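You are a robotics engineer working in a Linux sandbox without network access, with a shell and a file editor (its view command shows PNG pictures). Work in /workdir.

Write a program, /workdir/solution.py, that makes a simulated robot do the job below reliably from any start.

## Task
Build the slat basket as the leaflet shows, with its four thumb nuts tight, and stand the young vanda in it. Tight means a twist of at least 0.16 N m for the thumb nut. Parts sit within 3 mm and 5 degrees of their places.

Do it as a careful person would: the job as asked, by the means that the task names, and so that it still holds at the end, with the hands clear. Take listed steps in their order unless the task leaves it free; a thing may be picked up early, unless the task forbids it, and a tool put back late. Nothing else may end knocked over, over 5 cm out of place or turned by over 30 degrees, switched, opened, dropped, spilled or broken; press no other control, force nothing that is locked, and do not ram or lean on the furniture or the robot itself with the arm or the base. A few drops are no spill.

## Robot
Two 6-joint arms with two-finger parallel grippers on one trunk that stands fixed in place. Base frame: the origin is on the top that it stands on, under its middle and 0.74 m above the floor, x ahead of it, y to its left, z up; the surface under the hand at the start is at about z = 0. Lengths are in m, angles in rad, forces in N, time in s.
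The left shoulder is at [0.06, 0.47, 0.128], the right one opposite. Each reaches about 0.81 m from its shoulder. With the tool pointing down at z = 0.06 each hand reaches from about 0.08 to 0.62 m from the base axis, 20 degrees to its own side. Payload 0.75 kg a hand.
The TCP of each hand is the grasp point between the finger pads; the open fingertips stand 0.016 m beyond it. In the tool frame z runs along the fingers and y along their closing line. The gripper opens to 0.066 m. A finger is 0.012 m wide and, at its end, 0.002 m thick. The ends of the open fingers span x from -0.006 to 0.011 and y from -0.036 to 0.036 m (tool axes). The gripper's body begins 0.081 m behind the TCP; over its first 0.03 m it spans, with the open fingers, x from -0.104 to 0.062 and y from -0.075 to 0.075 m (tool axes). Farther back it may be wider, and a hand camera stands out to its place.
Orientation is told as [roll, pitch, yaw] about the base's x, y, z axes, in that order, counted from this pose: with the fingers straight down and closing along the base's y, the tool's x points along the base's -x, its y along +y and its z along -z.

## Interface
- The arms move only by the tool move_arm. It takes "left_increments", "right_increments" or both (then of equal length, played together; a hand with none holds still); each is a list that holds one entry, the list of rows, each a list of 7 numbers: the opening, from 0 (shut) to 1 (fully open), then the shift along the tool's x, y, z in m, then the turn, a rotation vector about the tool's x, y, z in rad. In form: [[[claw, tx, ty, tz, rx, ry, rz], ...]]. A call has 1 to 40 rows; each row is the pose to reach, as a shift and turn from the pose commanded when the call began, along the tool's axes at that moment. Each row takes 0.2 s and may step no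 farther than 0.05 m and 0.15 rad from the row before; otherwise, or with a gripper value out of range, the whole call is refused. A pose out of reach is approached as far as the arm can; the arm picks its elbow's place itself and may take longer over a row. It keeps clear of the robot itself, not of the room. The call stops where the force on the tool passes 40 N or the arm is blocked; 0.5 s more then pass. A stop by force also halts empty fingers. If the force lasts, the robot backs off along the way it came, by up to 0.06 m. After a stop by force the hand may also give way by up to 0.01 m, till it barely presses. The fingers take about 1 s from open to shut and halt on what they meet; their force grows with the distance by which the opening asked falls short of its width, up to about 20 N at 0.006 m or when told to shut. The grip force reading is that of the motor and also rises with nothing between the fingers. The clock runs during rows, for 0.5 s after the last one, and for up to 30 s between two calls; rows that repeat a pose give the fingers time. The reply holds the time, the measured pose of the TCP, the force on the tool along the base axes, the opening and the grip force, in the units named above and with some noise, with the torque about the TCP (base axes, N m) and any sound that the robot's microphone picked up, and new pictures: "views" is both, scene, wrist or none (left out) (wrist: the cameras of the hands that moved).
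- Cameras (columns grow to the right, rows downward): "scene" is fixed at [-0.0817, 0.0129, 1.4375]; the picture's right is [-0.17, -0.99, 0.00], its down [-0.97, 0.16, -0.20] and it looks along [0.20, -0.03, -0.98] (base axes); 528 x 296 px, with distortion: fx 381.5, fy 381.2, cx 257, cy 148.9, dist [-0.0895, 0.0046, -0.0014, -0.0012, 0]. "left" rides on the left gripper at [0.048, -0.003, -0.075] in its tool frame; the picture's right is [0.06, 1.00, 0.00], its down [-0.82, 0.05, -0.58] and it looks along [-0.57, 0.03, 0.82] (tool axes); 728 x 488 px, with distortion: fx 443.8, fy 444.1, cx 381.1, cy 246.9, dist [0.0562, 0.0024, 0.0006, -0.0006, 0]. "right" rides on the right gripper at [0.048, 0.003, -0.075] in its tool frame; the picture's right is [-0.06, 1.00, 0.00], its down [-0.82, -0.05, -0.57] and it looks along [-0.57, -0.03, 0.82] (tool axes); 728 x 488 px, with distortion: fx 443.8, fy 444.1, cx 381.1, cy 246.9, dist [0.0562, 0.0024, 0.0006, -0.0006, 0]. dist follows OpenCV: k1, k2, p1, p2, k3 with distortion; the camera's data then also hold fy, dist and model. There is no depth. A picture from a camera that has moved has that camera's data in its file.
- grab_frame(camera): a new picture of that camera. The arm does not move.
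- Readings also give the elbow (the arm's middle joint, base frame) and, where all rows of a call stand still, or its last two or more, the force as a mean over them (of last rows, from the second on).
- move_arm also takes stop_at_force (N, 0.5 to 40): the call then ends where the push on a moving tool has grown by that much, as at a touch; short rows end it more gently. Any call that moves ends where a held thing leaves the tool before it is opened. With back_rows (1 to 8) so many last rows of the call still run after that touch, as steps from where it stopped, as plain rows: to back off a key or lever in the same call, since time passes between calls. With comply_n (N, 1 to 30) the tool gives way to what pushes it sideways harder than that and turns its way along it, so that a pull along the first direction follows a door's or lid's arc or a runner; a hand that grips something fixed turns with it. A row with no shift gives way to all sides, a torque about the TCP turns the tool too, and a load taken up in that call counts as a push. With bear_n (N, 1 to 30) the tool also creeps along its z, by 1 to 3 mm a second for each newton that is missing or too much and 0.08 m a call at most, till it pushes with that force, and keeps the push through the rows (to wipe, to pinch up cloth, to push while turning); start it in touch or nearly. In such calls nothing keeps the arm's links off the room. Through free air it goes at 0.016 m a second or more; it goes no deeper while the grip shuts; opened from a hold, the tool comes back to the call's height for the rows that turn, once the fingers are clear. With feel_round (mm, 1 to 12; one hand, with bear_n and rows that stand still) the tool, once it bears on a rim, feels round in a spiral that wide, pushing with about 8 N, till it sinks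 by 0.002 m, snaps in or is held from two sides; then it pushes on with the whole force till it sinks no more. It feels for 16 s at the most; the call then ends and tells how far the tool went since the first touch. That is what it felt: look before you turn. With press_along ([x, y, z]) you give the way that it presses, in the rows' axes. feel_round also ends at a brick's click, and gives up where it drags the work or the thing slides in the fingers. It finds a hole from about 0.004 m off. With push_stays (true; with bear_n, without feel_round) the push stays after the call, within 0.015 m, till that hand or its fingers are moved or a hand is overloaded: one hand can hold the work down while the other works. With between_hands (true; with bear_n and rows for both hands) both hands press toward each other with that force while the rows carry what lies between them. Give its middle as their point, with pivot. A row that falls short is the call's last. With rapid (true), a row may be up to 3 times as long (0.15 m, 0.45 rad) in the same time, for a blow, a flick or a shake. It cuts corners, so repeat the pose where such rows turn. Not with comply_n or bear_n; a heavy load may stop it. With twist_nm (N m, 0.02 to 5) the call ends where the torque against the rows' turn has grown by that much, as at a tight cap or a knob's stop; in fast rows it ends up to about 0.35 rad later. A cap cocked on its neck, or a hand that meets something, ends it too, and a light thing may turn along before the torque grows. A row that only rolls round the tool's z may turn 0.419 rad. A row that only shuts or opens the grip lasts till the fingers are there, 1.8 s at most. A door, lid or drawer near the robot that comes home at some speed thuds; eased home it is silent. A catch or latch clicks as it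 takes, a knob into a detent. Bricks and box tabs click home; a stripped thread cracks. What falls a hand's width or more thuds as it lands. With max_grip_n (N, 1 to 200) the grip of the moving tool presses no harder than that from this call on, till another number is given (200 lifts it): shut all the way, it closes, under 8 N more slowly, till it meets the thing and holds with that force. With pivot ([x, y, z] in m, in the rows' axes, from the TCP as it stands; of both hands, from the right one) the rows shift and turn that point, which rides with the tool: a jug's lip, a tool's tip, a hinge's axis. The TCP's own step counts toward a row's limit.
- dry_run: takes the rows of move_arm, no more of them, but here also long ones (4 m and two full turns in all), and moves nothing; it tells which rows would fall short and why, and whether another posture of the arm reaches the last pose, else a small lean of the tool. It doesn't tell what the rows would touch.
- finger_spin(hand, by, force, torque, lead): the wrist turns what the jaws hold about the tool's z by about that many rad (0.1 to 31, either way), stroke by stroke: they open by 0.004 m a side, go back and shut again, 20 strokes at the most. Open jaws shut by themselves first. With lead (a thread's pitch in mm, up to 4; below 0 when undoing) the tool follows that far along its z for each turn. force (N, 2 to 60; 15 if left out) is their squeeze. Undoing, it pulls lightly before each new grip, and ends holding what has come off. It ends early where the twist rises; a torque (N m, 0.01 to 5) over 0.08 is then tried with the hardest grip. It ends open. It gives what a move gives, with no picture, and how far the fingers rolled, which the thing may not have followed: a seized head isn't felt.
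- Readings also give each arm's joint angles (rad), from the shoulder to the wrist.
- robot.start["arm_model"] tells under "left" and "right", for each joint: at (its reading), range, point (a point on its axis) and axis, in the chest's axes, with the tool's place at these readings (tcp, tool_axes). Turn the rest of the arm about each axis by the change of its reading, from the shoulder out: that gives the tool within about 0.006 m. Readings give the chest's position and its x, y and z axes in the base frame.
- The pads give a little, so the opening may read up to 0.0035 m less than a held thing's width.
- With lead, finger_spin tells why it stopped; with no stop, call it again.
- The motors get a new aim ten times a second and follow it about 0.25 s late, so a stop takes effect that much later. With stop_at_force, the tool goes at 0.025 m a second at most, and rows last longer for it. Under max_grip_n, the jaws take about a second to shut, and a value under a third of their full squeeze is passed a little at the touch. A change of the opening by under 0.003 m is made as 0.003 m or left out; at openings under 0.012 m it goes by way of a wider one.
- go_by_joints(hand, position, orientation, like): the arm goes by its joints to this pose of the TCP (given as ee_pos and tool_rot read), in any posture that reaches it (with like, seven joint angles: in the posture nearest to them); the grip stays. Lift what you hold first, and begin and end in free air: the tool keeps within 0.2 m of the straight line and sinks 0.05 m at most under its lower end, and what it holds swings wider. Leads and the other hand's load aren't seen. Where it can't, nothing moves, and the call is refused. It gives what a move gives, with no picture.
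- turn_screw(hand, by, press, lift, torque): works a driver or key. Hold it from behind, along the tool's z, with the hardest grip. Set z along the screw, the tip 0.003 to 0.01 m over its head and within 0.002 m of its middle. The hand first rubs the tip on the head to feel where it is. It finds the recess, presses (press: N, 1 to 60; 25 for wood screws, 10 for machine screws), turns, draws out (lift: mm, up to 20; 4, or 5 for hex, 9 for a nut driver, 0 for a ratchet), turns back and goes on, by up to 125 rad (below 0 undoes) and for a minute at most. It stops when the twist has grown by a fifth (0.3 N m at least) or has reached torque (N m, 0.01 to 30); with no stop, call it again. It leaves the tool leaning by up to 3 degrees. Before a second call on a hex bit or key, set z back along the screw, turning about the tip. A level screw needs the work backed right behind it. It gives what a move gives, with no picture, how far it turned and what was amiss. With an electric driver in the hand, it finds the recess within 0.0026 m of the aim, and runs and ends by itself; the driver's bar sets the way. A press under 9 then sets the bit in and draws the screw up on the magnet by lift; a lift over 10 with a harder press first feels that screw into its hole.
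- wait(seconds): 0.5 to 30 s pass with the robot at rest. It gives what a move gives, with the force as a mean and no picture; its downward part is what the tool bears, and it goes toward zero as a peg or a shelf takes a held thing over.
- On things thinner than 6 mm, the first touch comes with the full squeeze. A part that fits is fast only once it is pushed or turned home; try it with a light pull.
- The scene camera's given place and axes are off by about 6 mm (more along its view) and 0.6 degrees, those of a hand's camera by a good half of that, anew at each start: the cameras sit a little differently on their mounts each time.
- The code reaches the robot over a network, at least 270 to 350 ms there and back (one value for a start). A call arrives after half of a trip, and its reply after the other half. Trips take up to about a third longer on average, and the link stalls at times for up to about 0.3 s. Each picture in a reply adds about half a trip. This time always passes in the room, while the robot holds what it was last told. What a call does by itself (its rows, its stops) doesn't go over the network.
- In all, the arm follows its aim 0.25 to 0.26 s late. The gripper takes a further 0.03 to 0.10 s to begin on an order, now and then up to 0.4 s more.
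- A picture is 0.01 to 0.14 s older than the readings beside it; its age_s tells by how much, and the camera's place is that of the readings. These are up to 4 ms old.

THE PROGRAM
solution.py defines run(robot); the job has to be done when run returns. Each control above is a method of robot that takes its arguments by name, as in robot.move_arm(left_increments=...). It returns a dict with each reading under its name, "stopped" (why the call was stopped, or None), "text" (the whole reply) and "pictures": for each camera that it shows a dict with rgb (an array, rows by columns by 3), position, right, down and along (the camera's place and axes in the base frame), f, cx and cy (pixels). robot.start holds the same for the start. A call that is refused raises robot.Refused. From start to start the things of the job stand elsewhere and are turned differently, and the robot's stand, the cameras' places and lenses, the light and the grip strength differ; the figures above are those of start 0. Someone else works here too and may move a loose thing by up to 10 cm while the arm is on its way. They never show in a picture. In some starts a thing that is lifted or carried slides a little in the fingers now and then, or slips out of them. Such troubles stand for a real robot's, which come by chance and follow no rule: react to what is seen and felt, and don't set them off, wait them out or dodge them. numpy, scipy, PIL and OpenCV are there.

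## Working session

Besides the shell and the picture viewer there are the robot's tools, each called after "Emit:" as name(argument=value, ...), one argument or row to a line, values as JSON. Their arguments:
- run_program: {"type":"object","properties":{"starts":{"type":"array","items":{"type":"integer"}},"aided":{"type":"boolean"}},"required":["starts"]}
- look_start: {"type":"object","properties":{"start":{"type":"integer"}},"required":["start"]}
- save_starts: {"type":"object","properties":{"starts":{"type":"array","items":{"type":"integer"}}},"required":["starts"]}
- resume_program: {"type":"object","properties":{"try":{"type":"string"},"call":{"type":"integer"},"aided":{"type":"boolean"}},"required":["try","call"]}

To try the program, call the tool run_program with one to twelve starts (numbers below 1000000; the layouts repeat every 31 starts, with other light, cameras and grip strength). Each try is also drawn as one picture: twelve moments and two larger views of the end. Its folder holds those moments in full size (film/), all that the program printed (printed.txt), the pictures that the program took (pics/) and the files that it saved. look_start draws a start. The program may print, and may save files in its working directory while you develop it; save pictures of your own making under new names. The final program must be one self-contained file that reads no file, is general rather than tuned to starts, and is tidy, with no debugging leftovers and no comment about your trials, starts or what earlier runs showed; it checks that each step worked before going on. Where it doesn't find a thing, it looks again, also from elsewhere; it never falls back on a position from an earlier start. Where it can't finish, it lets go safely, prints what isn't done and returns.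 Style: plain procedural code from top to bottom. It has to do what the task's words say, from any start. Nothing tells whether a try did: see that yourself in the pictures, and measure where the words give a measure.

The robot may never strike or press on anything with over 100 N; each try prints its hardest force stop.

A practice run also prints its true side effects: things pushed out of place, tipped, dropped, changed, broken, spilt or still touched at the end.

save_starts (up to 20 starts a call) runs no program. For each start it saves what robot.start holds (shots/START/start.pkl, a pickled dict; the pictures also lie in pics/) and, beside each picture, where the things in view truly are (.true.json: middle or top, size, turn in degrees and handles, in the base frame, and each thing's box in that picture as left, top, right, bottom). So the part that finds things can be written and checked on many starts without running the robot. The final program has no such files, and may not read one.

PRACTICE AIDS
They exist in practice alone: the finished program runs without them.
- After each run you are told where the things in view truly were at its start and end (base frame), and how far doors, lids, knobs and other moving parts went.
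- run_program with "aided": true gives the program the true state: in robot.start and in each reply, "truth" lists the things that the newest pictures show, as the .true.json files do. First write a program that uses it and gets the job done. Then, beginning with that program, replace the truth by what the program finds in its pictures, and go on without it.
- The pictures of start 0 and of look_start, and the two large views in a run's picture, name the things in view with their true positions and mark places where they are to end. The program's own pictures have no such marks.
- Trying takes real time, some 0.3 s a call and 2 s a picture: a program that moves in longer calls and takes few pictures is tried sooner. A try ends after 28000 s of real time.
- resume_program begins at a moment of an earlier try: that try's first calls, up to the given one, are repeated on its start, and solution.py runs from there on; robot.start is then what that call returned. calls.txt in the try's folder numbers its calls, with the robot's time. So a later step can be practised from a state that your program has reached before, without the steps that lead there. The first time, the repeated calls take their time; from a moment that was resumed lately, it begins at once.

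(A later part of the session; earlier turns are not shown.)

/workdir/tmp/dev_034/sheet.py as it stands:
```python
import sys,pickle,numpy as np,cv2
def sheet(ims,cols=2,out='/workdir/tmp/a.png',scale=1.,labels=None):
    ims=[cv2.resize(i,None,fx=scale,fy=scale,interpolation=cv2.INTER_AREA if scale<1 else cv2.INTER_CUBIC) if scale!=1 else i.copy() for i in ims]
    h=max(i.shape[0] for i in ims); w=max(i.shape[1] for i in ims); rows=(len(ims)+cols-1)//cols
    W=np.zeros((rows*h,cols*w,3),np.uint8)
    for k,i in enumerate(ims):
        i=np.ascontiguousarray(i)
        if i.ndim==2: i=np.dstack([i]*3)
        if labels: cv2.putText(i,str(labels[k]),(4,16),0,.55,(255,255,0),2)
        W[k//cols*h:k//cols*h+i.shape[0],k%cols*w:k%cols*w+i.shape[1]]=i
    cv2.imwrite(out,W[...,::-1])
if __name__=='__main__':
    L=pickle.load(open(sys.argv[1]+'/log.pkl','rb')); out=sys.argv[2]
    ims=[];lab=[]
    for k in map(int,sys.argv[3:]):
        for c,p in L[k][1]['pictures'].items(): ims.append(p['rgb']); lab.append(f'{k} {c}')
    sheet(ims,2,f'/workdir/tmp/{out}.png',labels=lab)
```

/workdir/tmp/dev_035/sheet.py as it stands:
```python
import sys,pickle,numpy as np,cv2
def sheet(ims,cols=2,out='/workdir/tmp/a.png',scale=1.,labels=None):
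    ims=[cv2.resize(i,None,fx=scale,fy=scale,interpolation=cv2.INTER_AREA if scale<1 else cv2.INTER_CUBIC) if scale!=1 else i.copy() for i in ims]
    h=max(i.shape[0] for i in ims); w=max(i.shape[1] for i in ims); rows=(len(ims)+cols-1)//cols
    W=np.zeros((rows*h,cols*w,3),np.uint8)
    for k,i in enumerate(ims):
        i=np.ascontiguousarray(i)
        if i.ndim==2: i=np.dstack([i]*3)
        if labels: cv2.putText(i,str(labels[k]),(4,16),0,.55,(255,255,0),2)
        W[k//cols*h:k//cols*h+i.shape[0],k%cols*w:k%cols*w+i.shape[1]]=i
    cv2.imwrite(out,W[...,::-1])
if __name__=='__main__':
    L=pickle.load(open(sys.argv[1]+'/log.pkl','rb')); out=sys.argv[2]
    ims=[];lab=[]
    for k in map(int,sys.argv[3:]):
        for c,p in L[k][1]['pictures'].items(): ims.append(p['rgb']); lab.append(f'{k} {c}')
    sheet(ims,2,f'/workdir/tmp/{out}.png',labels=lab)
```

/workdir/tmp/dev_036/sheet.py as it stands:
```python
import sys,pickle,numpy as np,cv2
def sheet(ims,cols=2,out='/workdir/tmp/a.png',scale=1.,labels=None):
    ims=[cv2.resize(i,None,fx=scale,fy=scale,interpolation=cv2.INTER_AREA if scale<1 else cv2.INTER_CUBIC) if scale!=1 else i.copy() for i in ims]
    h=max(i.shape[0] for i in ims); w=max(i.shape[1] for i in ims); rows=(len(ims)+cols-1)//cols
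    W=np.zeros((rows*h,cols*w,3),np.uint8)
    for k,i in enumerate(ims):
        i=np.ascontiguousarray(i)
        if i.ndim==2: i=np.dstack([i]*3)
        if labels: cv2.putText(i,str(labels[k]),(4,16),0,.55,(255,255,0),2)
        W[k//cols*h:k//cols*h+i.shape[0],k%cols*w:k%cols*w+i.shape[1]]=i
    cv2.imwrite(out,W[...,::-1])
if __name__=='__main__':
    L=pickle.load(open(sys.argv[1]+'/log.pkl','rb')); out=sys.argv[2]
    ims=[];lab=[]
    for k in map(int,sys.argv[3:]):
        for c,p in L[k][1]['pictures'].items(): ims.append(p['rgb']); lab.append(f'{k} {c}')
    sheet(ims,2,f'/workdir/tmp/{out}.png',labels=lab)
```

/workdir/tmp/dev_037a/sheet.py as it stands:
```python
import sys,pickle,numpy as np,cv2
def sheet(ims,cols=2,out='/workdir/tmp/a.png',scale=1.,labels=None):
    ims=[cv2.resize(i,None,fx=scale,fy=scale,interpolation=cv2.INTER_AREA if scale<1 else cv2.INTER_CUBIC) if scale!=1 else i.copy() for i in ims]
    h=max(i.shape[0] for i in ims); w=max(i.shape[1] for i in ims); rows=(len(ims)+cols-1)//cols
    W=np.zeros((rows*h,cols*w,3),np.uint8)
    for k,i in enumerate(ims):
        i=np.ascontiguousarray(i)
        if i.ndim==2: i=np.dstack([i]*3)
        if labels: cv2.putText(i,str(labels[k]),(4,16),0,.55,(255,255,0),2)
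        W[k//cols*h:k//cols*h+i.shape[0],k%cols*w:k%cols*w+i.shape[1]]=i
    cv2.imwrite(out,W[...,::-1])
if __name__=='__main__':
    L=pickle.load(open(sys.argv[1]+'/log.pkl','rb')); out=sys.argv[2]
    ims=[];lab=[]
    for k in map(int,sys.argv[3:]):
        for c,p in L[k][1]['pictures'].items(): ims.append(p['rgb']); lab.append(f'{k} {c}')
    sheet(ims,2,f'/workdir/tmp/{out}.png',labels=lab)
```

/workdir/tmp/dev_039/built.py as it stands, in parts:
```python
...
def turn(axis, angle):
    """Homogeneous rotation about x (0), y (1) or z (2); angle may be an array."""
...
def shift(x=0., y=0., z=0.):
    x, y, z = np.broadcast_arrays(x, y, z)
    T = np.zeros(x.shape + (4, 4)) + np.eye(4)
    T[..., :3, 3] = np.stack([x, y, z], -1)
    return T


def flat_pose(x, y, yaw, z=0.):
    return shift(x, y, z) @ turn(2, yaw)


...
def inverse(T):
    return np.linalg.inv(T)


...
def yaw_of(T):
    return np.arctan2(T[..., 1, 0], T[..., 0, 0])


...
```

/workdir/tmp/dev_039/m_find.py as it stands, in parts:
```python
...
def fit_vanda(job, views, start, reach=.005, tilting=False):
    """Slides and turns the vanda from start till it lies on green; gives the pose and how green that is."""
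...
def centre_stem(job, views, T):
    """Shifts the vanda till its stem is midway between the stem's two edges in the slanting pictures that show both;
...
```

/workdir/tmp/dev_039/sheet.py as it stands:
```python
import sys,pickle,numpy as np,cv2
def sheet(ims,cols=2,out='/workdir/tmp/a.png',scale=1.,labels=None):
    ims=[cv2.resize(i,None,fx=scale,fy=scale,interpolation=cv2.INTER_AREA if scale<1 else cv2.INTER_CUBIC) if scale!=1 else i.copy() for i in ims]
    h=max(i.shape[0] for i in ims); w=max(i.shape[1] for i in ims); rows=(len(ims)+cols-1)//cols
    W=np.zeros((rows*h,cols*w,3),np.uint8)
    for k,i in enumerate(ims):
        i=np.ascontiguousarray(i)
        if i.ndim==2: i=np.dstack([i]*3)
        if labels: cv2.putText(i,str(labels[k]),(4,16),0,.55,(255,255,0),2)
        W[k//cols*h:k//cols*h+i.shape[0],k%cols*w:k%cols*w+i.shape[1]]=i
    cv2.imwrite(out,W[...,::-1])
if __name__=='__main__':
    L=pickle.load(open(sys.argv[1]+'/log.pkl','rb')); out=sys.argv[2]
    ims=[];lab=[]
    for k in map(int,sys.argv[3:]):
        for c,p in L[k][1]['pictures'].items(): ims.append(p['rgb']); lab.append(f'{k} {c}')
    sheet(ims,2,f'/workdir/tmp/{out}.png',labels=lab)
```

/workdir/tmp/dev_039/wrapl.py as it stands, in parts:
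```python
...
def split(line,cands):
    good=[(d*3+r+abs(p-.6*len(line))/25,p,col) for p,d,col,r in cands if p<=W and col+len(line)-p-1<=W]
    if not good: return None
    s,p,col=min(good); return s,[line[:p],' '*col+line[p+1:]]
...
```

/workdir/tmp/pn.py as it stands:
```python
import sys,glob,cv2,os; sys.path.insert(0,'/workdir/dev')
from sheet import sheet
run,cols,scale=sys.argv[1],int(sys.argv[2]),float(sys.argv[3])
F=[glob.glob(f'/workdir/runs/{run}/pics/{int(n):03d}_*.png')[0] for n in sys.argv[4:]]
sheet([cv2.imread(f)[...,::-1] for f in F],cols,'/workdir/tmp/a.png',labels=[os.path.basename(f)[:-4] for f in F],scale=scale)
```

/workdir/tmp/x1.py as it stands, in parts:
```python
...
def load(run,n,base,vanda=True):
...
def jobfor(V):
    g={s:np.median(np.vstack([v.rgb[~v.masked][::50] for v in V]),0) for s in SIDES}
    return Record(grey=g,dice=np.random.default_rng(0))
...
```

View /workdir/runs/039_start173/film.png

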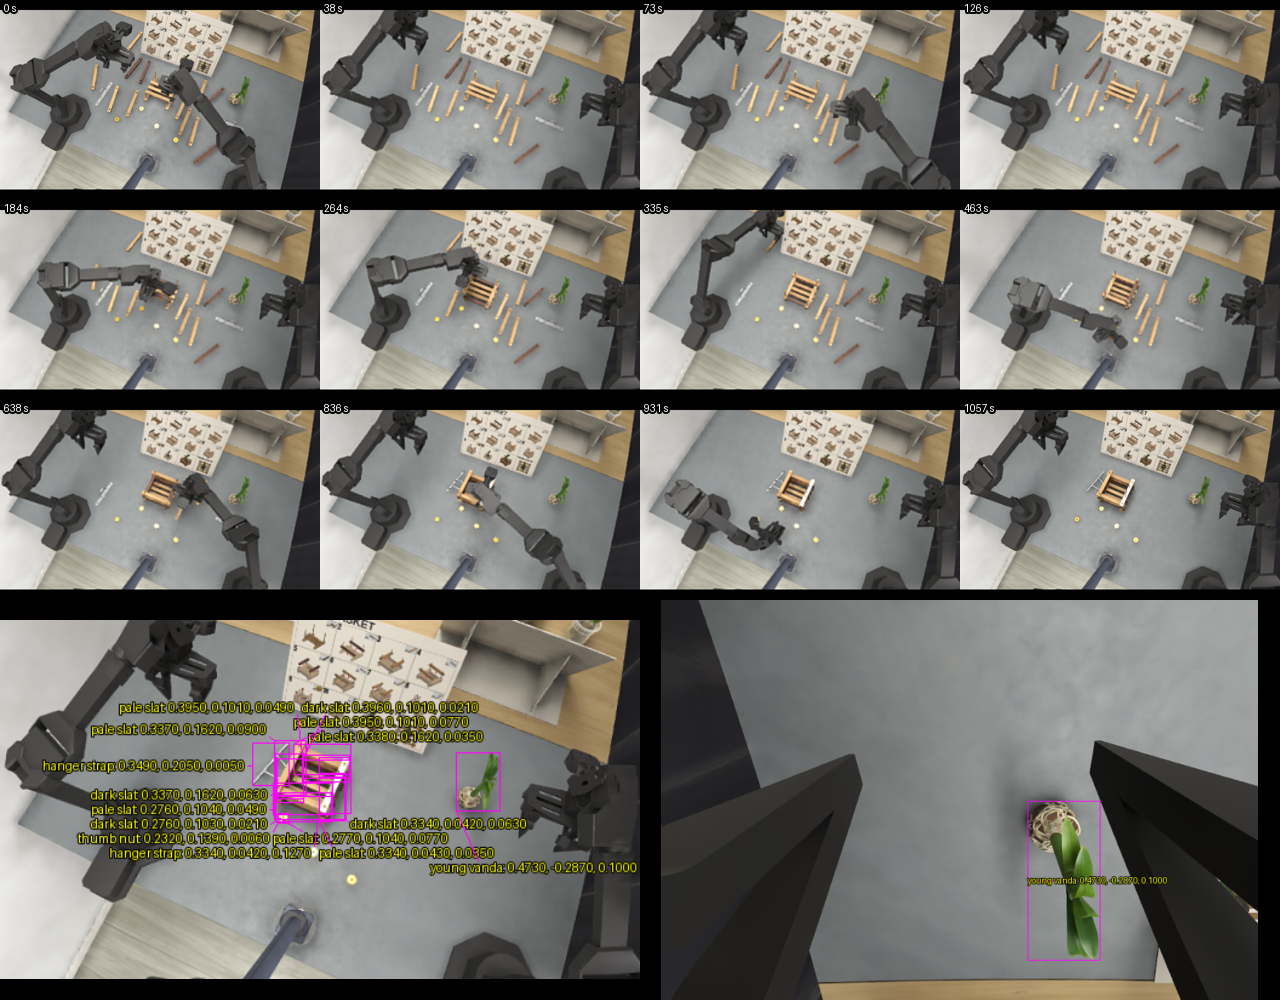

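```bash
cd /workdir; python3 tmp/pn.py 039_start173 4 0.52 341 342 348 349 352 353 354 355 387 388 390 391 392 393 398 401 411 412 413 414
```

```text
(no output)
```

View /workdir/tmp/a.png

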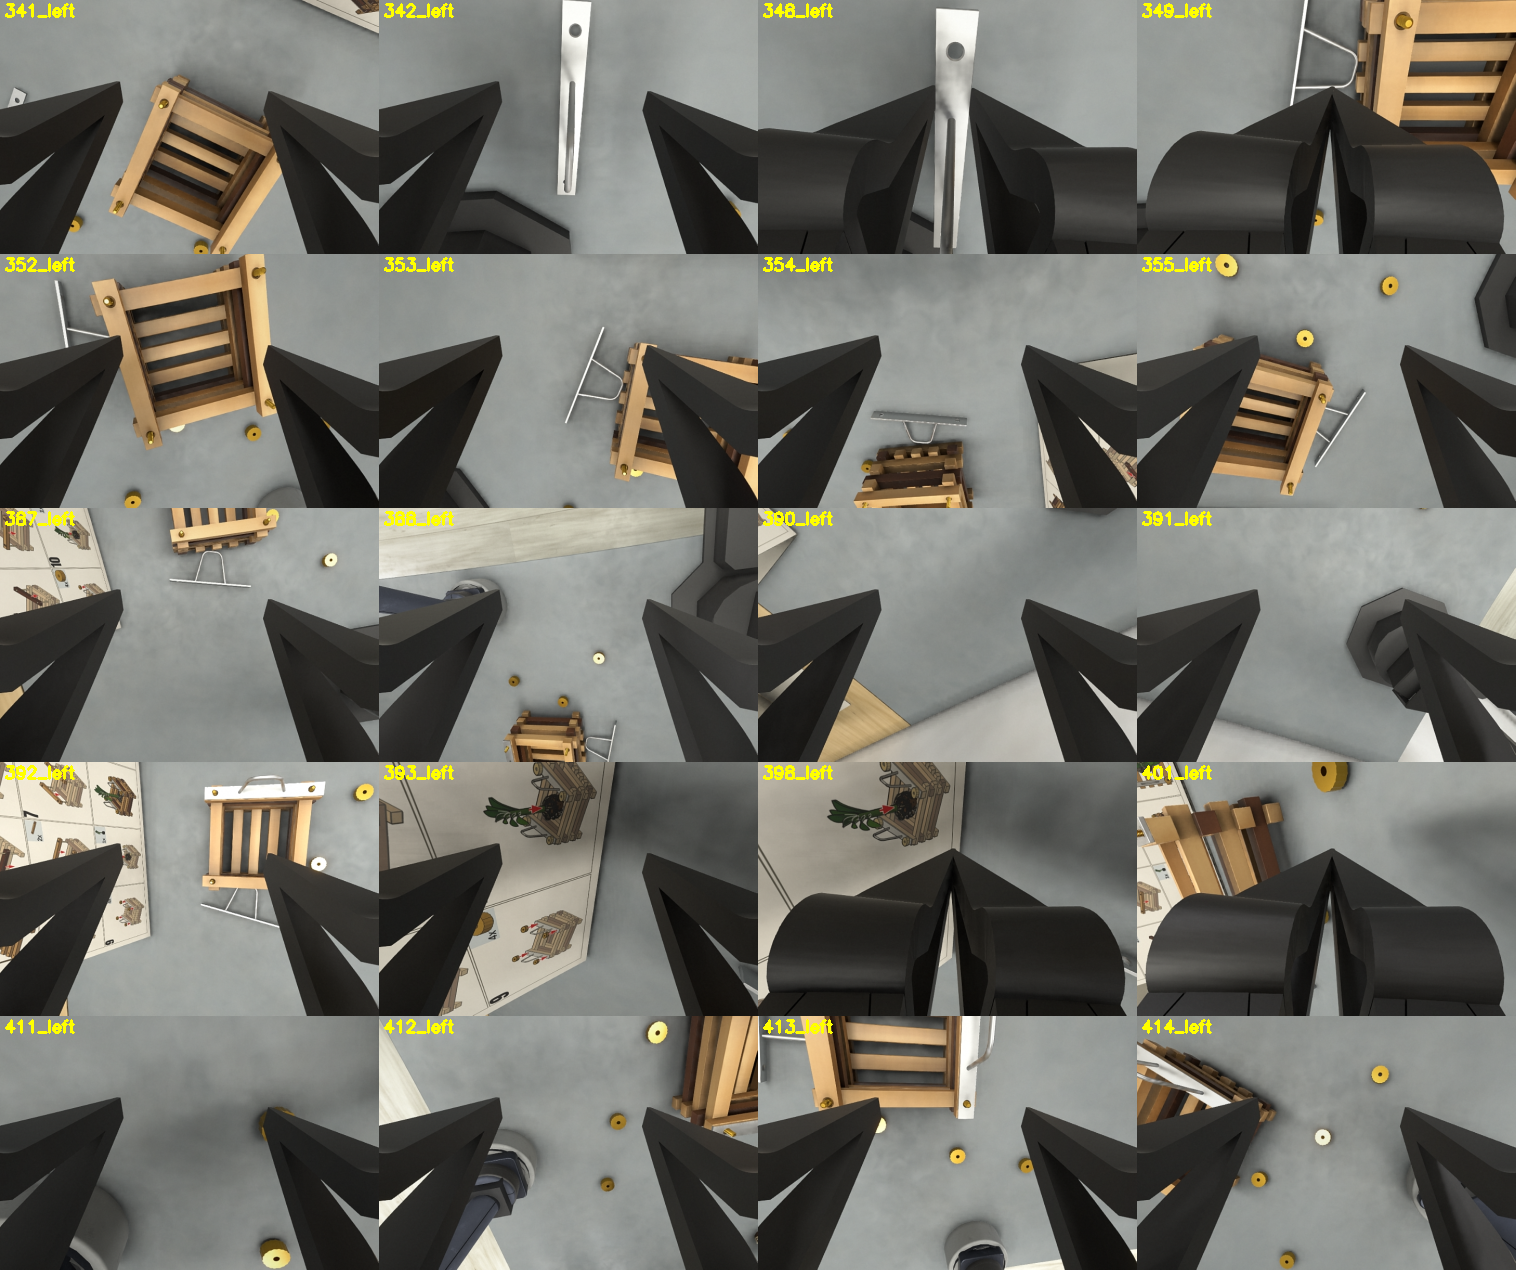

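```bash
cd /workdir; cat > tmp/z1.py <<'E'
import sys; sys.path.insert(0,'/workdir/tmp')
from x1 import *
m_find.log=lambda *a: print('   ',*[np.round(x,2) if isinstance(x,(np.ndarray,float)) else x for x in a])
C={169:((.3491,.0136,-5),(.354,.014,-6)),170:((.3323,-.099,-3),(.328,-.098,176)),171:((.3238,-.0906,-1),(.32,-.091,179)),172:((.3363,.0114,-2.3),(.341,.01,-3)),
174:((.345,.0233,-2),(.34,.026,178)),175:((.3458,.015,-1),(.342,.016,178)),177:((.349,.0122,1.5),(.345,.009,180)),179:((.3322,-.095,-3),(.337,-.095,-2)),
180:((.3468,.0128,0.2),(.343,.014,180)),188:((.3503,-.0018,-.6),(.357,-.002,0)),190:((.3147,.0828,-4.7),(.319,.082,-5))}
out=[]
for s,(b,v) in C.items():
    run=f'039_start{s}'; ns=sorted(int(os.path.basename(f).split('_')[0]) for f in glob.glob(f'/workdir/runs/{run}/pics/*.png'))
    S=[ns[-1]]
    for n in ns[::-1][1:]:
        if S[0]-n<=2 and len(S)<6: S.insert(0,n)
        else: break
    base=flat_pose(b[0],b[1],np.radians(b[2])); true=inverse(base)@flat_pose(v[0],v[1],np.radians(v[2]),.028)@shift(x=-.0045)
    if hasattr(load,'fix'): del load.fix
    V=[load(run,n,base) for n in S]; job=jobfor(V)
    print(s,S,[round(float(x.support),2) for x in V],'true',(true[:2,3]*1000).round(1))
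    G=[x for x in V if x.support>.6]
    T,g=fit_vanda(job,G,shift(z=.028)@turn(2,yaw_of(true)),.012); T2,sure=centre_stem(job,G,T)
    print('   => coarse',(T[:2,3]*1000).round(1),'fine',(T2[:2,3]*1000).round(1),sure,'err',((T2-true)[:2,3]*1000).round(1))
    out.append((s,job,V,true))
pickle.dump(out,open('/workdir/tmp/vset2.pkl','wb'))
E
time python3 tmp/z1.py; grep -h "gripped [0-4]\.[0-9]" runs/0[23]*/dbg.txt | head
```

```text
169 [597, 598, 599] [0.78, 0.77, 0.75] true [0.3 0.9]
       stem view 0.61 0.85 1.75
       stem view 0.8 0.83 -0.25
       stem view 0.63 0.79 0.5
    stem [ 41. -34. 119.] [ 1.8 -0.2  0.5] 1.06
   => coarse [-0.2 -0.7] fine [0.7 0.7] True err [ 0.4 -0.2]
170 [737, 738, 739, 740] [0.84, 0.85, 0.72, 0.73] true [0.2 0.7]
       stem view 0.67 0.66 -0.25
       stem view 0.6 0.06 7.75
       stem view 0.5 0.9 -0.25
       stem view 0.91 0.48 0.75
    stem [-141.   11.  162.] [-0.2 -0.2  0.8] 0.68
   => coarse [0.5 0.4] fine [0.  1.4] True err [-0.1  0.7]
171 [666, 667, 668] [0.79, 0.84, 0.76] true [ 0.7 -0.5]
       stem view 0.71 0.8 -0.75
       stem view 0.52 0.43 -1.0
       stem view 0.34 0.71 -0.25
    stem [-138.  117.] [-0.8 -1. ] 0.86
   => coarse [-0.6  0.9] fine [0.8 0.5] True err [0.1 1. ]
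172 [680, 681, 683] [0.76, 0.72, 0.7] true [ 0.3 -1.2]
       stem view 0.66 0.83 1.0
       stem view 0.85 0.85 -0.5
       stem view 0.08 0.06 -7.25
    stem [ 42. -39.] [ 1.  -0.5] 0.92
   => coarse [-0.1 -1.8] fine [ 0.2 -0.7] True err [-0.   0.5]
174 [636, 637, 638] [0.7, 0.79, 0.76] true [-0.6  2.5]
       stem view 0.64 0.84 2.0
       stem view 0.86 0.86 -0.5
       stem view 0.4 0.06 2.25
    stem [ 27. -33.] [ 2.  -0.5] 0.71
   => coarse [-0.7  0.3] fine [0.3 2.7] True err [0.9 0.2]
175 [863, 864, 865] [0.81, 0.78, 0.77] true [0.7 0.9]
       stem view 0.66 0.84 2.0
       stem view 0.95 0.89 -1.5
       stem view 0.33 0.27 -2.25
    stem [ 38. -38.] [ 2.  -1.5] 0.88
   => coarse [ 0.9 -2.3] fine [1.2 0.5] True err [ 0.5 -0.4]
177 [713, 714, 715] [0.76, 0.69, 0.73] true [ 0.4 -3.2]
       stem view 0.62 0.81 0.5
       stem view 0.9 0.83 -1.0
       stem view 0.61 0.15 -0.75
    stem [ 37. -33.] [ 0.5 -1. ] 0.81
   => coarse [-0.2 -3.9] fine [-0.6 -2.6] True err [-1.   0.6]
179 [652, 653, 654] [0.87, 0.74, 0.73] true [0.3 0.2]
       stem view 0.54 0.79 -2.0
       stem view 0.77 0.71 -2.75
       stem view 0.31 0.33 1.75
    stem [ 61. 135.] [-2.  -2.8] 0.86
   => coarse [-0.6  4.1] fine [0.5 1.3] True err [0.2 1.1]
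180 [641, 642, 643] [0.85, 0.77, 0.75] true [0.7 1.2]
       stem view 0.64 0.89 0.75
       stem view 0.89 0.88 -1.0
       stem view 0.3 0.1 1.25
    stem [ 16. -33.] [ 0.8 -1. ] 0.6
   => coarse [ 0.7 -1.7] fine [0.8 0.3] True err [ 0.1 -0.9]
188 [754, 755, 756] [0.75, 0.85, 0.74] true [ 2.2 -0.2]
       stem view 0.7 0.83 -0.5
       stem view 0.7 0.44 -2.75
       stem view 0.25 0.14 -0.5
    stem [-153.  107.] [-0.5 -2.8] 0.91
   => coarse [0.3 2. ] fine [ 2.  -0.3] True err [-0.2 -0.1]
190 [682, 683, 685] [0.75, 0.71, 0.75] true [-0.1 -0.4]
       stem view 0.55 0.5 -0.75
       stem view 0.82 0.92 0.75
       stem view 0.09 0.14 1.25
    stem [ 80. -42.] [-0.8  0.8] 0.69
   => coarse [-0.3  0.6] fine [-0.  -0.2] True err [0.1 0.2]
316 768s gripped 2.70
325 787s gripped 2.70
334 805s gripped 2.70
343 823s gripped 2.70
405 972s gripped 0.00
419 1025s gripped 0.00
433 1079s gripped 0.00
449 1138s gripped 0.00
462 1185s gripped 0.00
475 1230s gripped 0.00
real	2m22.037s
user	2m21.631s
sys	0m0.492s
```

```bash
cd /workdir && ls && wc -l dev/*.py && diff solution.py tmp/built_039.py && echo same
```

```text
dev
pics
runs
shots
solution.py
start0
tmp
    34 dev/build.py
  2440 dev/built.py
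    31 dev/dbg.py
     6 dev/ds.py
    89 dev/edge.py
    30 dev/ex.py
    22 dev/exp.py
    26 dev/geo.py
    22 dev/kin.py
    34 dev/lab.py
     9 dev/ls.py
   162 dev/m_edge.py
   161 dev/m_est.py
   439 dev/m_find.py
   156 dev/m_job.py
   126 dev/m_kin.py
   235 dev/m_look.py
   158 dev/m_move.py
   298 dev/m_nut.py
   361 dev/m_part.py
   161 dev/m_plan.py
   149 dev/m_rods.py
    66 dev/m_shape.py
    22 dev/rec.py
    51 dev/replay.py
    17 dev/sheet.py
    15 dev/tu.py
    47 dev/wrapl.py
  5367 total
same
```

```bash
cd /workdir && cat dev/m_job.py
```

```text
from m_nut import *

# ---------------------------------------------------------------- the job

LAYERS = ('dark', 'pale', 'pale', 'dark', 'pale', 'pale', 'strap')
PATIENCE = 6000        # no part is fetched after this many seconds


def layer_seats(layer):
    """The two seats of a layer in the base's frame; the layers cross each other."""
    across = layer % 2 == 0 and LAYERS[layer] != 'strap'
    return [turn(2, np.pi / 2 * across) @ shift(0, y, min(SLAT_TALL * (layer + 1), STACK_TOP)) for y in (-PITCH, PITCH)]


STEPS = ([(kind, seat) for layer, kind in enumerate(LAYERS) for seat in layer_seats(layer)] + [('nut', seat) for seat in NUT_SEATS]
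         + [('vanda', shift(z=FLOOR_TOP))])
TASKS = {'pale': 'pale slats to thread on', 'dark': 'dark slats to thread on', 'strap': 'straps to thread on',
         'nut': 'thumb nuts to screw tight', 'vanda': 'vanda to stand in the basket'}
SETTERS = {'pale': set_bar, 'dark': set_bar, 'strap': set_bar, 'nut': set_nut, 'vanda': set_vanda}


def begin(robot):
    job = Record(robot=robot, arms={side: new_arm(side) for side in SIDES}, things=[], placed=[], grey={}, last_place={},
                 base=None, room=shift(x=.15), leaflet_balls=np.zeros((0, 4)),
                 surveyed=False, base_known=True, stuck=False, vanda_tries=0, dice=np.random.default_rng(1))
    job.names = 0  #D
    job.mean, job.cover = new_belief()
    take_readings(job, robot.start)
    for arm in job.arms.values():
        arm.command = arm.q + arm.sag
        follow(job, arm, [arm.q + [0, -.17, 0, 0, .17, 0], park_joints(arm.side) + [0, -.03, 0, 0, .03, 0]], free=False, look=True)
        fix_command(job, arm, park_joints(arm.side))
        arm.parked = True
    job.open_view = {side: arm.view for side, arm in job.arms.items()}
    return job


def last_seat(thing):
    return [seat for kind, seat in STEPS if kind == thing.kind][-1]


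def within_reach(job, thing, skip, gap):
    return any(np.isfinite(taking_costs(job, arm, pose_of(job, thing), thing.kind, moving_grips(job, thing)[0], skip, gap)).any() for arm in job.arms.values())


def make_way(job, things):
    """Moves off a part that keeps the hands from one of the things; false if there is none."""
    for thing in things:
        for other in sorted(job.things, key=lambda other: other.kind != 'vanda'):
            if not among(other, [thing, job.base]) and not within_reach(job, thing, [thing], .002) and within_reach(job, thing, [thing, other], .002):
                if move_part(job, [other], last_seat(other), job, [thing, job.base]):
                    return True
    return False


def fetch(job, kind, seat):
    """Gets a part of this kind into a hand that can bring it to its seat; gives the plan for that."""
    dead_ends = 0
    for _ in range(12):
        if not empty_hands(job) or job.clock > PATIENCE:
            return None
        if kind in missing(job):
            search(job, kind, seat)
        plan, things = plan_part(job, kind, seat), [thing for thing in job.things if thing.kind == kind]
        if plan:
            log('PLAN', kind, len(job.placed), plan.arm.side, plan.thing.name, plan.cost, 'grip', plan.grip[:3, 3] * 1000, 'axis', plan.grip[:3, 2] * 100, 'drop', plan.drop * 1000)  #D
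            if take(job, plan):
                return plan
        elif not move_part(job, things, seat, job) and not make_way(job, things):
            dead_ends += 1
            if dead_ends > 2:
                break
            for thing in things:
                drop_thing(job, thing)
            if things:
                survey(job)
    return None


def clear_corners(job):
    """Moves the parts that the growing basket would shut in to free places."""
    later = Record(**{**vars(job), 'placed': STEPS[:12]})
    for thing in loose_parts(job):
        grips, extra = grips_for(thing.kind, False)
        costs = [taking_costs(later, arm, pose_of(job, thing), thing.kind, grips, loose_parts(job), .006) + extra for arm in job.arms.values()]
        if among(thing, job.things) and not thing.tries and np.min(costs) > 7 and empty_hands(job):
            log('cornered', thing.kind, thing.name, pose_of(job, thing)[:2, 3] * 1000)  #D
            move_part(job, [thing], last_seat(thing), later)
            later.things = job.things


def next_step(job):
    """Of the lowest open seats, one that a part can be brought to directly."""
    steps = [(kind, seat) for kind, seat in STEPS if not is_taken(job, seat)]
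    level = [step for step in steps if step[1][2, 3] == steps[0][1][2, 3]]
    return next((step for step in level if len(level) > 1 and plan_part(job, *step)), level[0])


def set_part(job, kind, seat):
    if kind == 'vanda':
        for thing in [thing for thing in job.things if thing.kind == kind]:
            T = gauge_vanda(job, pose_of(job, thing))
            if T is None:
                drop_thing(job, thing)
            else:
                put_thing(job, thing, T)
    for _ in range(7):
        if not empty_hands(job):
            break
        if not job.base_known and not any(check_basket(job, arm) for arm in sorted(job.arms.values(), key=lambda arm: arm.parked)):
            break
        plan = fetch(job, kind, seat)
        if plan and SETTERS[kind](job, plan):
            job.placed.append((kind, seat))
            return True
        if plan is None or job.stuck:
            break
    return False


def build(job):
    while len(job.placed) < len(STEPS):
        checkpoint(job, f'p{len(job.placed)}')  #D
        if len(job.placed) >= STOP[0]:  #D
            return  #D
        if len(job.placed) in (0, 2, 4, 6):
            clear_corners(job)
        if len(job.placed) in (12, 14, 15, 16, 17):
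            slide_basket(job, .2 if len(job.placed) == 12 else .08)
        if not set_part(job, *next_step(job)):
            return
    checkpoint(job, f'p{len(job.placed)}')  #D


STOP = [99]  #D


def report(job):
    left = [kind for kind, seat in STEPS if not is_taken(job, seat)]
    if not job.surveyed:
        print('The base of the basket was not found.')
    for kind in dict.fromkeys(left):
        print(f'Not done: {left.count(kind)} of {KIT[kind]} {TASKS[kind]}.')
    if not left:
        print('The basket is built, its nuts are tight and the vanda stands in it.')


def run(robot):
    job = begin(robot)
    if meet_base(job):
        survey(job)
        build(job)
    for arm in job.arms.values():
        put_aside(job, arm)
        park(job, arm)
    report(job)
```

```bash
cd /workdir && cat dev/m_nut.py
```

```text
from m_rods import *

# ---------------------------------------------------------------- bringing the basket within reach of upright hands

STACK_TOP = 7 * SLAT_TALL - .0005
NUT_SEATS = [shift(x, y, STACK_TOP + STRAP_TALL) for x, y in CORNERS[::-1]]


def handy_shift(job, need):
    """The short slide of the basket that best lets an upright hand work at each rod that lacks a nut;
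    none if the joints have the room they need."""
    x, y = (a.ravel() for a in np.mgrid[-.05:.051:.005, -.05:.051:.005])
    slides = shift(x, y)[(norm(np.c_[x, y] + (pose_of(job, job.base) - job.room)[:2, 3]) < .042) | (np.hypot(x, y) < .001)]
    bases, seats = slides @ pose_of(job, job.base), [seat for seat in NUT_SEATS if not is_taken(job, seat)]
    grips = np.vstack([shift(z=z) @ turn(2, np.linspace(-STROKE, STROKE, 7)) @ grips_for('nut')[0] for z in (0, .026)])
    tools = bases[:, None, None, None] @ np.array([both_ways(seat) for seat in seats])[:, :, None] @ grips
    room = np.max([joint_room(joints_for(job, side, tools)).min(3).max(2) for side in SIDES], 0).min(1)
    others, own = room_balls(job, [job.base]), BALLS['base'][::2]
    gap = np.array([(norm(carry(T, own[:, :3])[:, None] - others[:, :3]) - others[:, 3]).min() for T in bases])
    length = norm(slides[:, :2, 3])
    score = np.where(length < .001, np.where(room > need, 9, room), np.where(gap > .016, np.minimum(room, .28) - 2 * length - .01, -9))
    log('rod room', room[length < .001], room[np.argmax(score)])  #D
    return slides[np.argmax(score), :2, 3]


def is_taken(job, seat):
    return any(np.allclose(seat, done) for _, done in job.placed)


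def draw_basket(job, way):
    """Draws the basket along by one of its top slats, aiming a little farther since the arm gives."""
    slide, (grips, extra), plans = shift(*way * (1 + .005 / norm(way))), grips_for('pale', False), []
    for arm in job.arms.values():
        for seat in np.vstack([both_ways(seat) for _, seat in job.placed[8:12]]):
            poses = pose_of(job, job.base) @ seat @ grips
            cost = strain(job, arm, poses, (0, HOVER), .029) + strain(job, arm, slide @ poses, (0, HOVER), .029, [job.base]) + extra
            plans.append((cost.min() - 100 * seat[2, 3], arm, seat @ grips[np.argmin(cost)]))
    cost, arm, grip = min(plans, key=lambda plan: plan[0])
    if not np.isfinite(cost) or not check_basket(job, arm):
        return False
    if not travel(job, arm, joints_for(job, arm.side, shift(z=HOVER) @ pose_of(job, job.base) @ grip), opening=.029):
        return False
    if lower_to(job, arm, pose_of(job, job.base) @ grip):
        set_opening(job, arm, 0.)
        before = tool_pose(job, arm)
        if arm.width > .012:
            straight(job, arm, slide @ before, .004, free=False)
            put_thing(job, job.base, shift(*(tool_pose(job, arm) - before)[:2, 3]) @ pose_of(job, job.base), .002)
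            relax(job, arm)
    set_opening(job, arm, OPENING['pale'])
    straight(job, arm, shift(z=HOVER) @ tool_pose(job, arm), .02)
    return check_basket(job, arm)


def slide_basket(job, need):
    """Moves the basket till the joints keep that much room at each rod."""
    for _ in range(3):
        way = handy_shift(job, need)
        log('slide', way * 1000, job.mean[job.base.slot] * 1000)  #D
        if norm(way) < .001 or not draw_basket(job, way):
            return


# ---------------------------------------------------------------- holding the basket still with the other hand

PRESS_SPOTS = np.array([(x, y, STACK_TOP - SLAT_TALL) for x in (-PITCH, PITCH) for y in (-.025, 0, .025)]
                       + [(x, y, STACK_TOP + STRAP_TALL) for x in (-.041, .041) for y in (-PITCH, PITCH)])
SHUT_TIP = np.array([[x, y, FINGERTIP] for x in (-.0014, .0085) for y in (-.002, .002)])
STIFFNESS = np.array([180, 180, 180, 40, 40, 10])


def plan_press(job, arm, turner, seat):
    """A pose in the base's frame with the shut fingertips on the basket, far from the nut and clear of the hand that turns it."""
    count, base = 8000, pose_of(job, job.base)
    spots = np.vstack([PRESS_SPOTS] + [place[:3, 3] + [0, 0, NUT_TALL] for kind, place in job.placed if kind == 'nut'])
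    lever = norm(spots[:, :2] - seat[:2, 3])
    spot = job.dice.choice(np.flatnonzero(lever > .085), count)
    poses = hand_pose(0., 0., 0., *job.dice.uniform([-np.pi, -1, -.9], [np.pi, 1, .9], (count, 3)).T)
    tips = carry(poses, SHUT_TIP)
    poses[:, :3, 3] = spots[spot] - tips[np.arange(count), tips[..., 2].argmin(1)]
    swept = np.vstack([arm_balls(job, Record(side=turner.side, q=turner.q + [0, 0, 0, 0, 0, roll])) for roll in (-STROKE, 0, STROKE)])
    cost = strain(job, arm, base @ poses, (.006, .03), 0., more_balls=swept) + 2 * np.arccos(-poses[:, 2, 2]) - 10 * lever[spot]
    able = np.isfinite(cost)
    if not able.any():
        return None
    gap = clearance(job, arm.side, joints_for(job, arm.side, base @ poses[able]), hand_solids(0.), swept)
    cost[able] += 100 * np.maximum(.035 - gap, 0)
    k = np.argmin(cost)  #D
    log('press plan', arm.side, cost[k], able.sum(), 'spot', spots[spot[k]] * 1000, 'axis', poses[k, :3, 2], 'gap', gap[np.argmin(cost[able])] * 1000)  #D
    return poses[np.argmin(cost)]


def press_basket(job, arm, spot, force):
    """Sets the shut fingertips on the basket and bears straight down."""
    T = pose_of(job, job.base) @ spot
    if not travel(job, arm, joints_for(job, arm.side, shift(z=.03) @ T), opening=.0001) or not lower_to(job, arm, shift(z=-.001) @ T):
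        return False
    tip = shift(z=FINGERTIP)
    lever = np.array([(forward(arm.side, arm.q + d) @ tip - forward(arm.side, arm.q) @ tip)[2, 3] for d in np.eye(6) * 1e-4]) * 1e4
    before, f0, c0 = arm.q, arm.force, arm.command  #D
    nudge(job, arm, -force * lever / STIFFNESS, 4)
    log('pressed', 'lever', lever * 1000, 'cmd', (arm.command - c0) * 1000, 'got', (arm.q - before) * 1000, 'F', f0, arm.force, 'tip', (forward(arm.side, arm.q) @ tip - forward(arm.side, before) @ tip)[:3, 3] * 1000)  #D
    return True


# ---------------------------------------------------------------- screwing a nut on

NUT_OPEN, NUT_SHUT = .029, .013
TIGHT_TWIST = .19      # the least 0.16 N m and a margin
TWIST_PER_RAD = .35    # how fast the twist grows once the nut bears on the strap


def roll(job, arm, q6, views='none'):
    """Works the fingers, then turns the last joint alone to q6."""
    change = q6 - arm.command[5]
    commands = [arm.command + [0, 0, 0, 0, 0, change * share] for share in np.linspace(0, 1, int(abs(change) / .416) + 2)]
    return not play_rows(job, arm, commands, views=views)


def three_strokes(job, arm):
    """Shuts and turns, opens and turns back, and ends shut at the end of the third stroke."""
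    forth = 2 * STROKE * np.array([0, .25, .5, .75, 1, 1])
    turned, arm.opening = np.tile(np.r_[forth, forth[-1] - forth], 3)[:-7], NUT_SHUT
    return not play_rows(job, arm, [arm.command + [0, 0, 0, 0, 0, angle] for angle in turned], 3 * (6 * [NUT_SHUT] + 6 * [NUT_OPEN]), views='none')


def twist_felt(arm):
    """The twist on the last joint, from the motor's torque and from how far the joint lags."""
    return (arm.moment[2] + .9 * STIFFNESS[5] * (arm.command[5] - arm.q[5])) / 2


def centre_on_nut(job, arm, seat, slack):
    """Trims the wrist and the shoulder till the nut in the latest picture is between the open fingers.
    Gives its place, None if that fails."""
    for _ in range(7):
        mount, tool = camera_mount(arm.side, job.mean[ARM_SLOT[arm.side]]), tool_pose(job, arm)
        start = inverse(tool @ mount) @ shift(*carry(tool, NUT_IN_HAND[None])[0])
        fit = search_fit(arm.view, NUT, start, body_spread(.003, .003, .003, .004, .004, .004), 14, .8)
        if not fit or fit.support < .6:
            picture('nonut', arm.view.rgb)  #D
            log('NO NUT', fit and fit.support)  #D
            return None
        place = (tool @ mount @ fit.T)[:3, 3]
        miss = (mount @ fit.T)[:3, 3] - NUT_IN_HAND - [0, 0, .001 - .6 * np.clip(place[2] - seat[2, 3] - .001, 0, .004)]
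        log('  centre', miss * 1000, fit.support, 'nut', (inverse(pose_of(job, job.base)) @ tool @ mount @ fit.T)[:3, 3] * 1000, 'z', tool[2, 3] * 1000)  #D
        off = np.abs(miss) / [slack, .0025, .0017]
        joints = [3, 4] * int(off[:2].max() > 1) + [1] * int(off[2] > 1)
        if joints:
            J = np.array([carry(inverse(forward(arm.side, arm.q)) @ forward(arm.side, arm.q + d), NUT_IN_HAND[None])[0] - NUT_IN_HAND for d in np.eye(6) * 1e-4]) * 1e4
            change = np.zeros(6)
            change[joints] = np.linalg.lstsq(J[joints].T, np.clip(miss * np.where(off > 1, .7, .2), -.003, .003), rcond=None)[0]
            nudge(job, arm, change, eased=True)
        if off.max() < 1.6:
            return place
        take_picture(job, arm)
    return None


def felt_stroke(job, arm, end, friction, most):
    """One stroke, in ever shorter steps as the twist grows; gives the twists felt and whether three steps in a row met the full twist."""
    arm.opening, felt = NUT_SHUT, []
    while arm.command[5] < end - .03:
        step = STROKE if most < .055 else max(.07, (TIGHT_TWIST - .04 - most) / TWIST_PER_RAD)
        if not roll(job, arm, min(arm.command[5] + step, end)) or arm.width < NUT_SHUT + .005:
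            log('OFF NUT', arm.width * 1000)  #D
            break
        felt.append(twist_felt(arm) - friction)
        most = max(most, felt[-1])
        if len(felt) > 2 and min(felt[-3:]) > TIGHT_TWIST - .035 and np.mean(felt[-3:]) > TIGHT_TWIST:
            return felt, True
    return felt, False


def run_down(job, arm, seat, trail):
    """Spins the nut down and tight, noting its places in trail. Where the fingers slip round it first, two slips at the full twist will do.
    It ends where the basket is no longer held or the fingers catch on the strap,
    and leaves them as they are where they have lost the nut."""
    middle, frictions, most, slips, tight = arm.q[5], [.06], 0., 0, False
    for _ in range(36):
        arm.opening = NUT_OPEN
        if tight or not roll(job, arm, middle - STROKE, 'wrist') or arm.width > NUT_OPEN + .0018 or other_arm(job, arm).force[2] < 9:
            break
        place = centre_on_nut(job, arm, seat, .002 if len(frictions) < 9 else .0013)
        if place is None:
            return False
        trail.append(place)
        if len(frictions) < 9 and place[2] > seat[2, 3] + .0012 and frictions[-1] < np.median(frictions) + .08:
            three_strokes(job, arm)
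            frictions.append(twist_felt(arm))
            log('strokes', frictions[-1] * 100, 'w', arm.width * 1000, 'F', other_arm(job, arm).force)  #D
        else:
            frictions += [np.median(frictions)] * (9 - len(frictions))
            felt, tight = felt_stroke(job, arm, middle + STROKE, np.median(frictions), most)
            log('stroke', tight, np.median(frictions) * 100, np.array(felt) * 100, 'w', arm.width * 1000, 'F', other_arm(job, arm).force)  #D
            most = max(felt, default=0.)
            slips += sum(twist > TIGHT_TWIST - .025 for twist in felt) > 1
            tight = tight or slips > 1
        if arm.width < NUT_SHUT + .005:
            return False
        if arm.width > GRIP_WIDTH['nut'] + .001:
            tight = False
            break
    arm.opening = NUT_OPEN
    roll(job, arm, middle)
    return tight


def follow_basket(job, before, after):
    """Moves the basket's known pose as two of its points have moved."""
    (x0, y0, _), (x1, y1, _) = before[1] - before[0], after[1] - after[0]
    move = shift(*np.mean(after, 0)[:2]) @ turn(2, np.arctan2(y1, x1) - np.arctan2(y0, x0)) @ shift(*-np.mean(before, 0)[:2])
    log('basket followed', (move @ pose_of(job, job.base) - pose_of(job, job.base))[:2, 3] * 1000, np.degrees(yaw_of(move)))  #D
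    put_thing(job, job.base, move @ pose_of(job, job.base), .002)


def tighten(job, arm, seat, force):
    """Turns the nut between the fingers tight while the other hand holds the basket; both hands then rise."""
    holder, tight, trail = other_arm(job, arm), False, []
    for _ in range(4):
        spot = plan_press(job, holder, arm, seat)
        pressing = spot is not None and press_basket(job, holder, spot, force)
        if pressing:
            tip = tool_pose(job, holder) @ [0, 0, FINGERTIP, 1]
            tight = run_down(job, arm, seat, trail)
            if trail:
                follow_basket(job, [tip[:3], trail[0]], [(tool_pose(job, holder) @ [0, 0, FINGERTIP, 1])[:3], trail[-1]])
        if tool_pose(job, holder)[2, 3] < ABOVE_ALL:
            relax(job, holder)
            straight(job, holder, shift(z=.04) @ tool_pose(job, holder), .008, free=False)
        if pressing:
            break
    else:
        set_opening(job, arm, NUT_OPEN)
    straight(job, arm, shift(z=.03) @ tool_pose(job, arm))
    base_may_have_moved(job, .002)
    return tight


def set_nut(job, plan):
    """Screws the held nut on, and goes back to it as long as it is on its rod and not tight."""
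    arm, seat = plan.arm, plan.seat
    if not engage(job, arm, seat, .007):
        return False
    job.last_place['nut'], arm.load = tool_pose(job, arm)[:2, 3], None
    for force in np.linspace(10, 14, 5):
        relax(job, arm)
        tight = tighten(job, arm, seat, force)
        T = find_on_rods(job, arm, 'nut', seat)
        log('NUT', tight, T is not None and (T - seat)[:3, 3] * 1000)  #D
        if tight and (T is None or on_seat('nut', T, seat)):
            return True
        if T is None:
            return False
        grip = pose_of(job, job.base) @ shift(z=max(T[2, 3] - seat[2, 3], .003)) @ seat @ plan.grip
        if not travel(job, arm, joints_for(job, arm.side, shift(z=.024) @ grip), opening=NUT_OPEN + .004) or not lower_to(job, arm, grip):
            break
    job.stuck = True
    return False


# ---------------------------------------------------------------- standing the vanda in the basket

def stand_vanda(job, arm, seat):
    """Stands the held vanda on the basket's floor and measures it there; gives its entry and the grip that it was let go with."""
    lower_to(job, arm, shift(z=-.001) @ pose_of(job, job.base) @ seat @ inverse(arm.load.pose))
    q = arm.q
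    let_go(job, arm)
    vanda = add_thing(job, 'vanda', pose_of(job, job.base) @ seat, stray=True)
    T = gauge_vanda(job, pose_of(job, vanda))
    if T is None:
        drop_thing(job, vanda)
        return None, None
    put_thing(job, vanda, T)
    return vanda, inverse(T) @ true_pose(job, arm.side, q)


def set_vanda(job, plan):
    """Lowers the held vanda between the hoops, and takes it up again as it was let go till it stands in the middle."""
    arm = plan.arm
    T = pose_of(job, job.base) @ plan.seat @ inverse(arm.load.pose)
    if not travel(job, arm, joints_for(job, arm.side, shift(z=.095) @ T)) or not straight(job, arm, shift(z=HOVER) @ T):
        return False
    while still_held(job, arm):
        seat = min(both_ways(plan.seat), key=lambda way: abs(yaw_of(inverse(pose_of(job, job.base) @ way) @ tool_pose(job, arm) @ arm.load.pose)))
        vanda, grip = stand_vanda(job, arm, seat)
        if vanda is None:
            break
        miss = inverse(pose_of(job, job.base) @ seat) @ pose_of(job, vanda)
        log('VANDA', miss[:2, 3] * 1000, np.degrees(wrap(yaw_of(miss), np.pi)))  #D
        job.vanda_tries += 1
        if miss[2, 2] < .99:
            break
        if max(norm(miss[:2, 3]) / .003, abs(wrap(yaw_of(miss), np.pi)) / np.radians(5)) < .55 + .03 * job.vanda_tries:
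            drop_thing(job, vanda)
            return True
        if job.vanda_tries > 9 or not take(job, Record(arm=arm, thing=vanda, end=np.eye(4), grip=grip, rest=np.eye(4))):
            break
    return False
```

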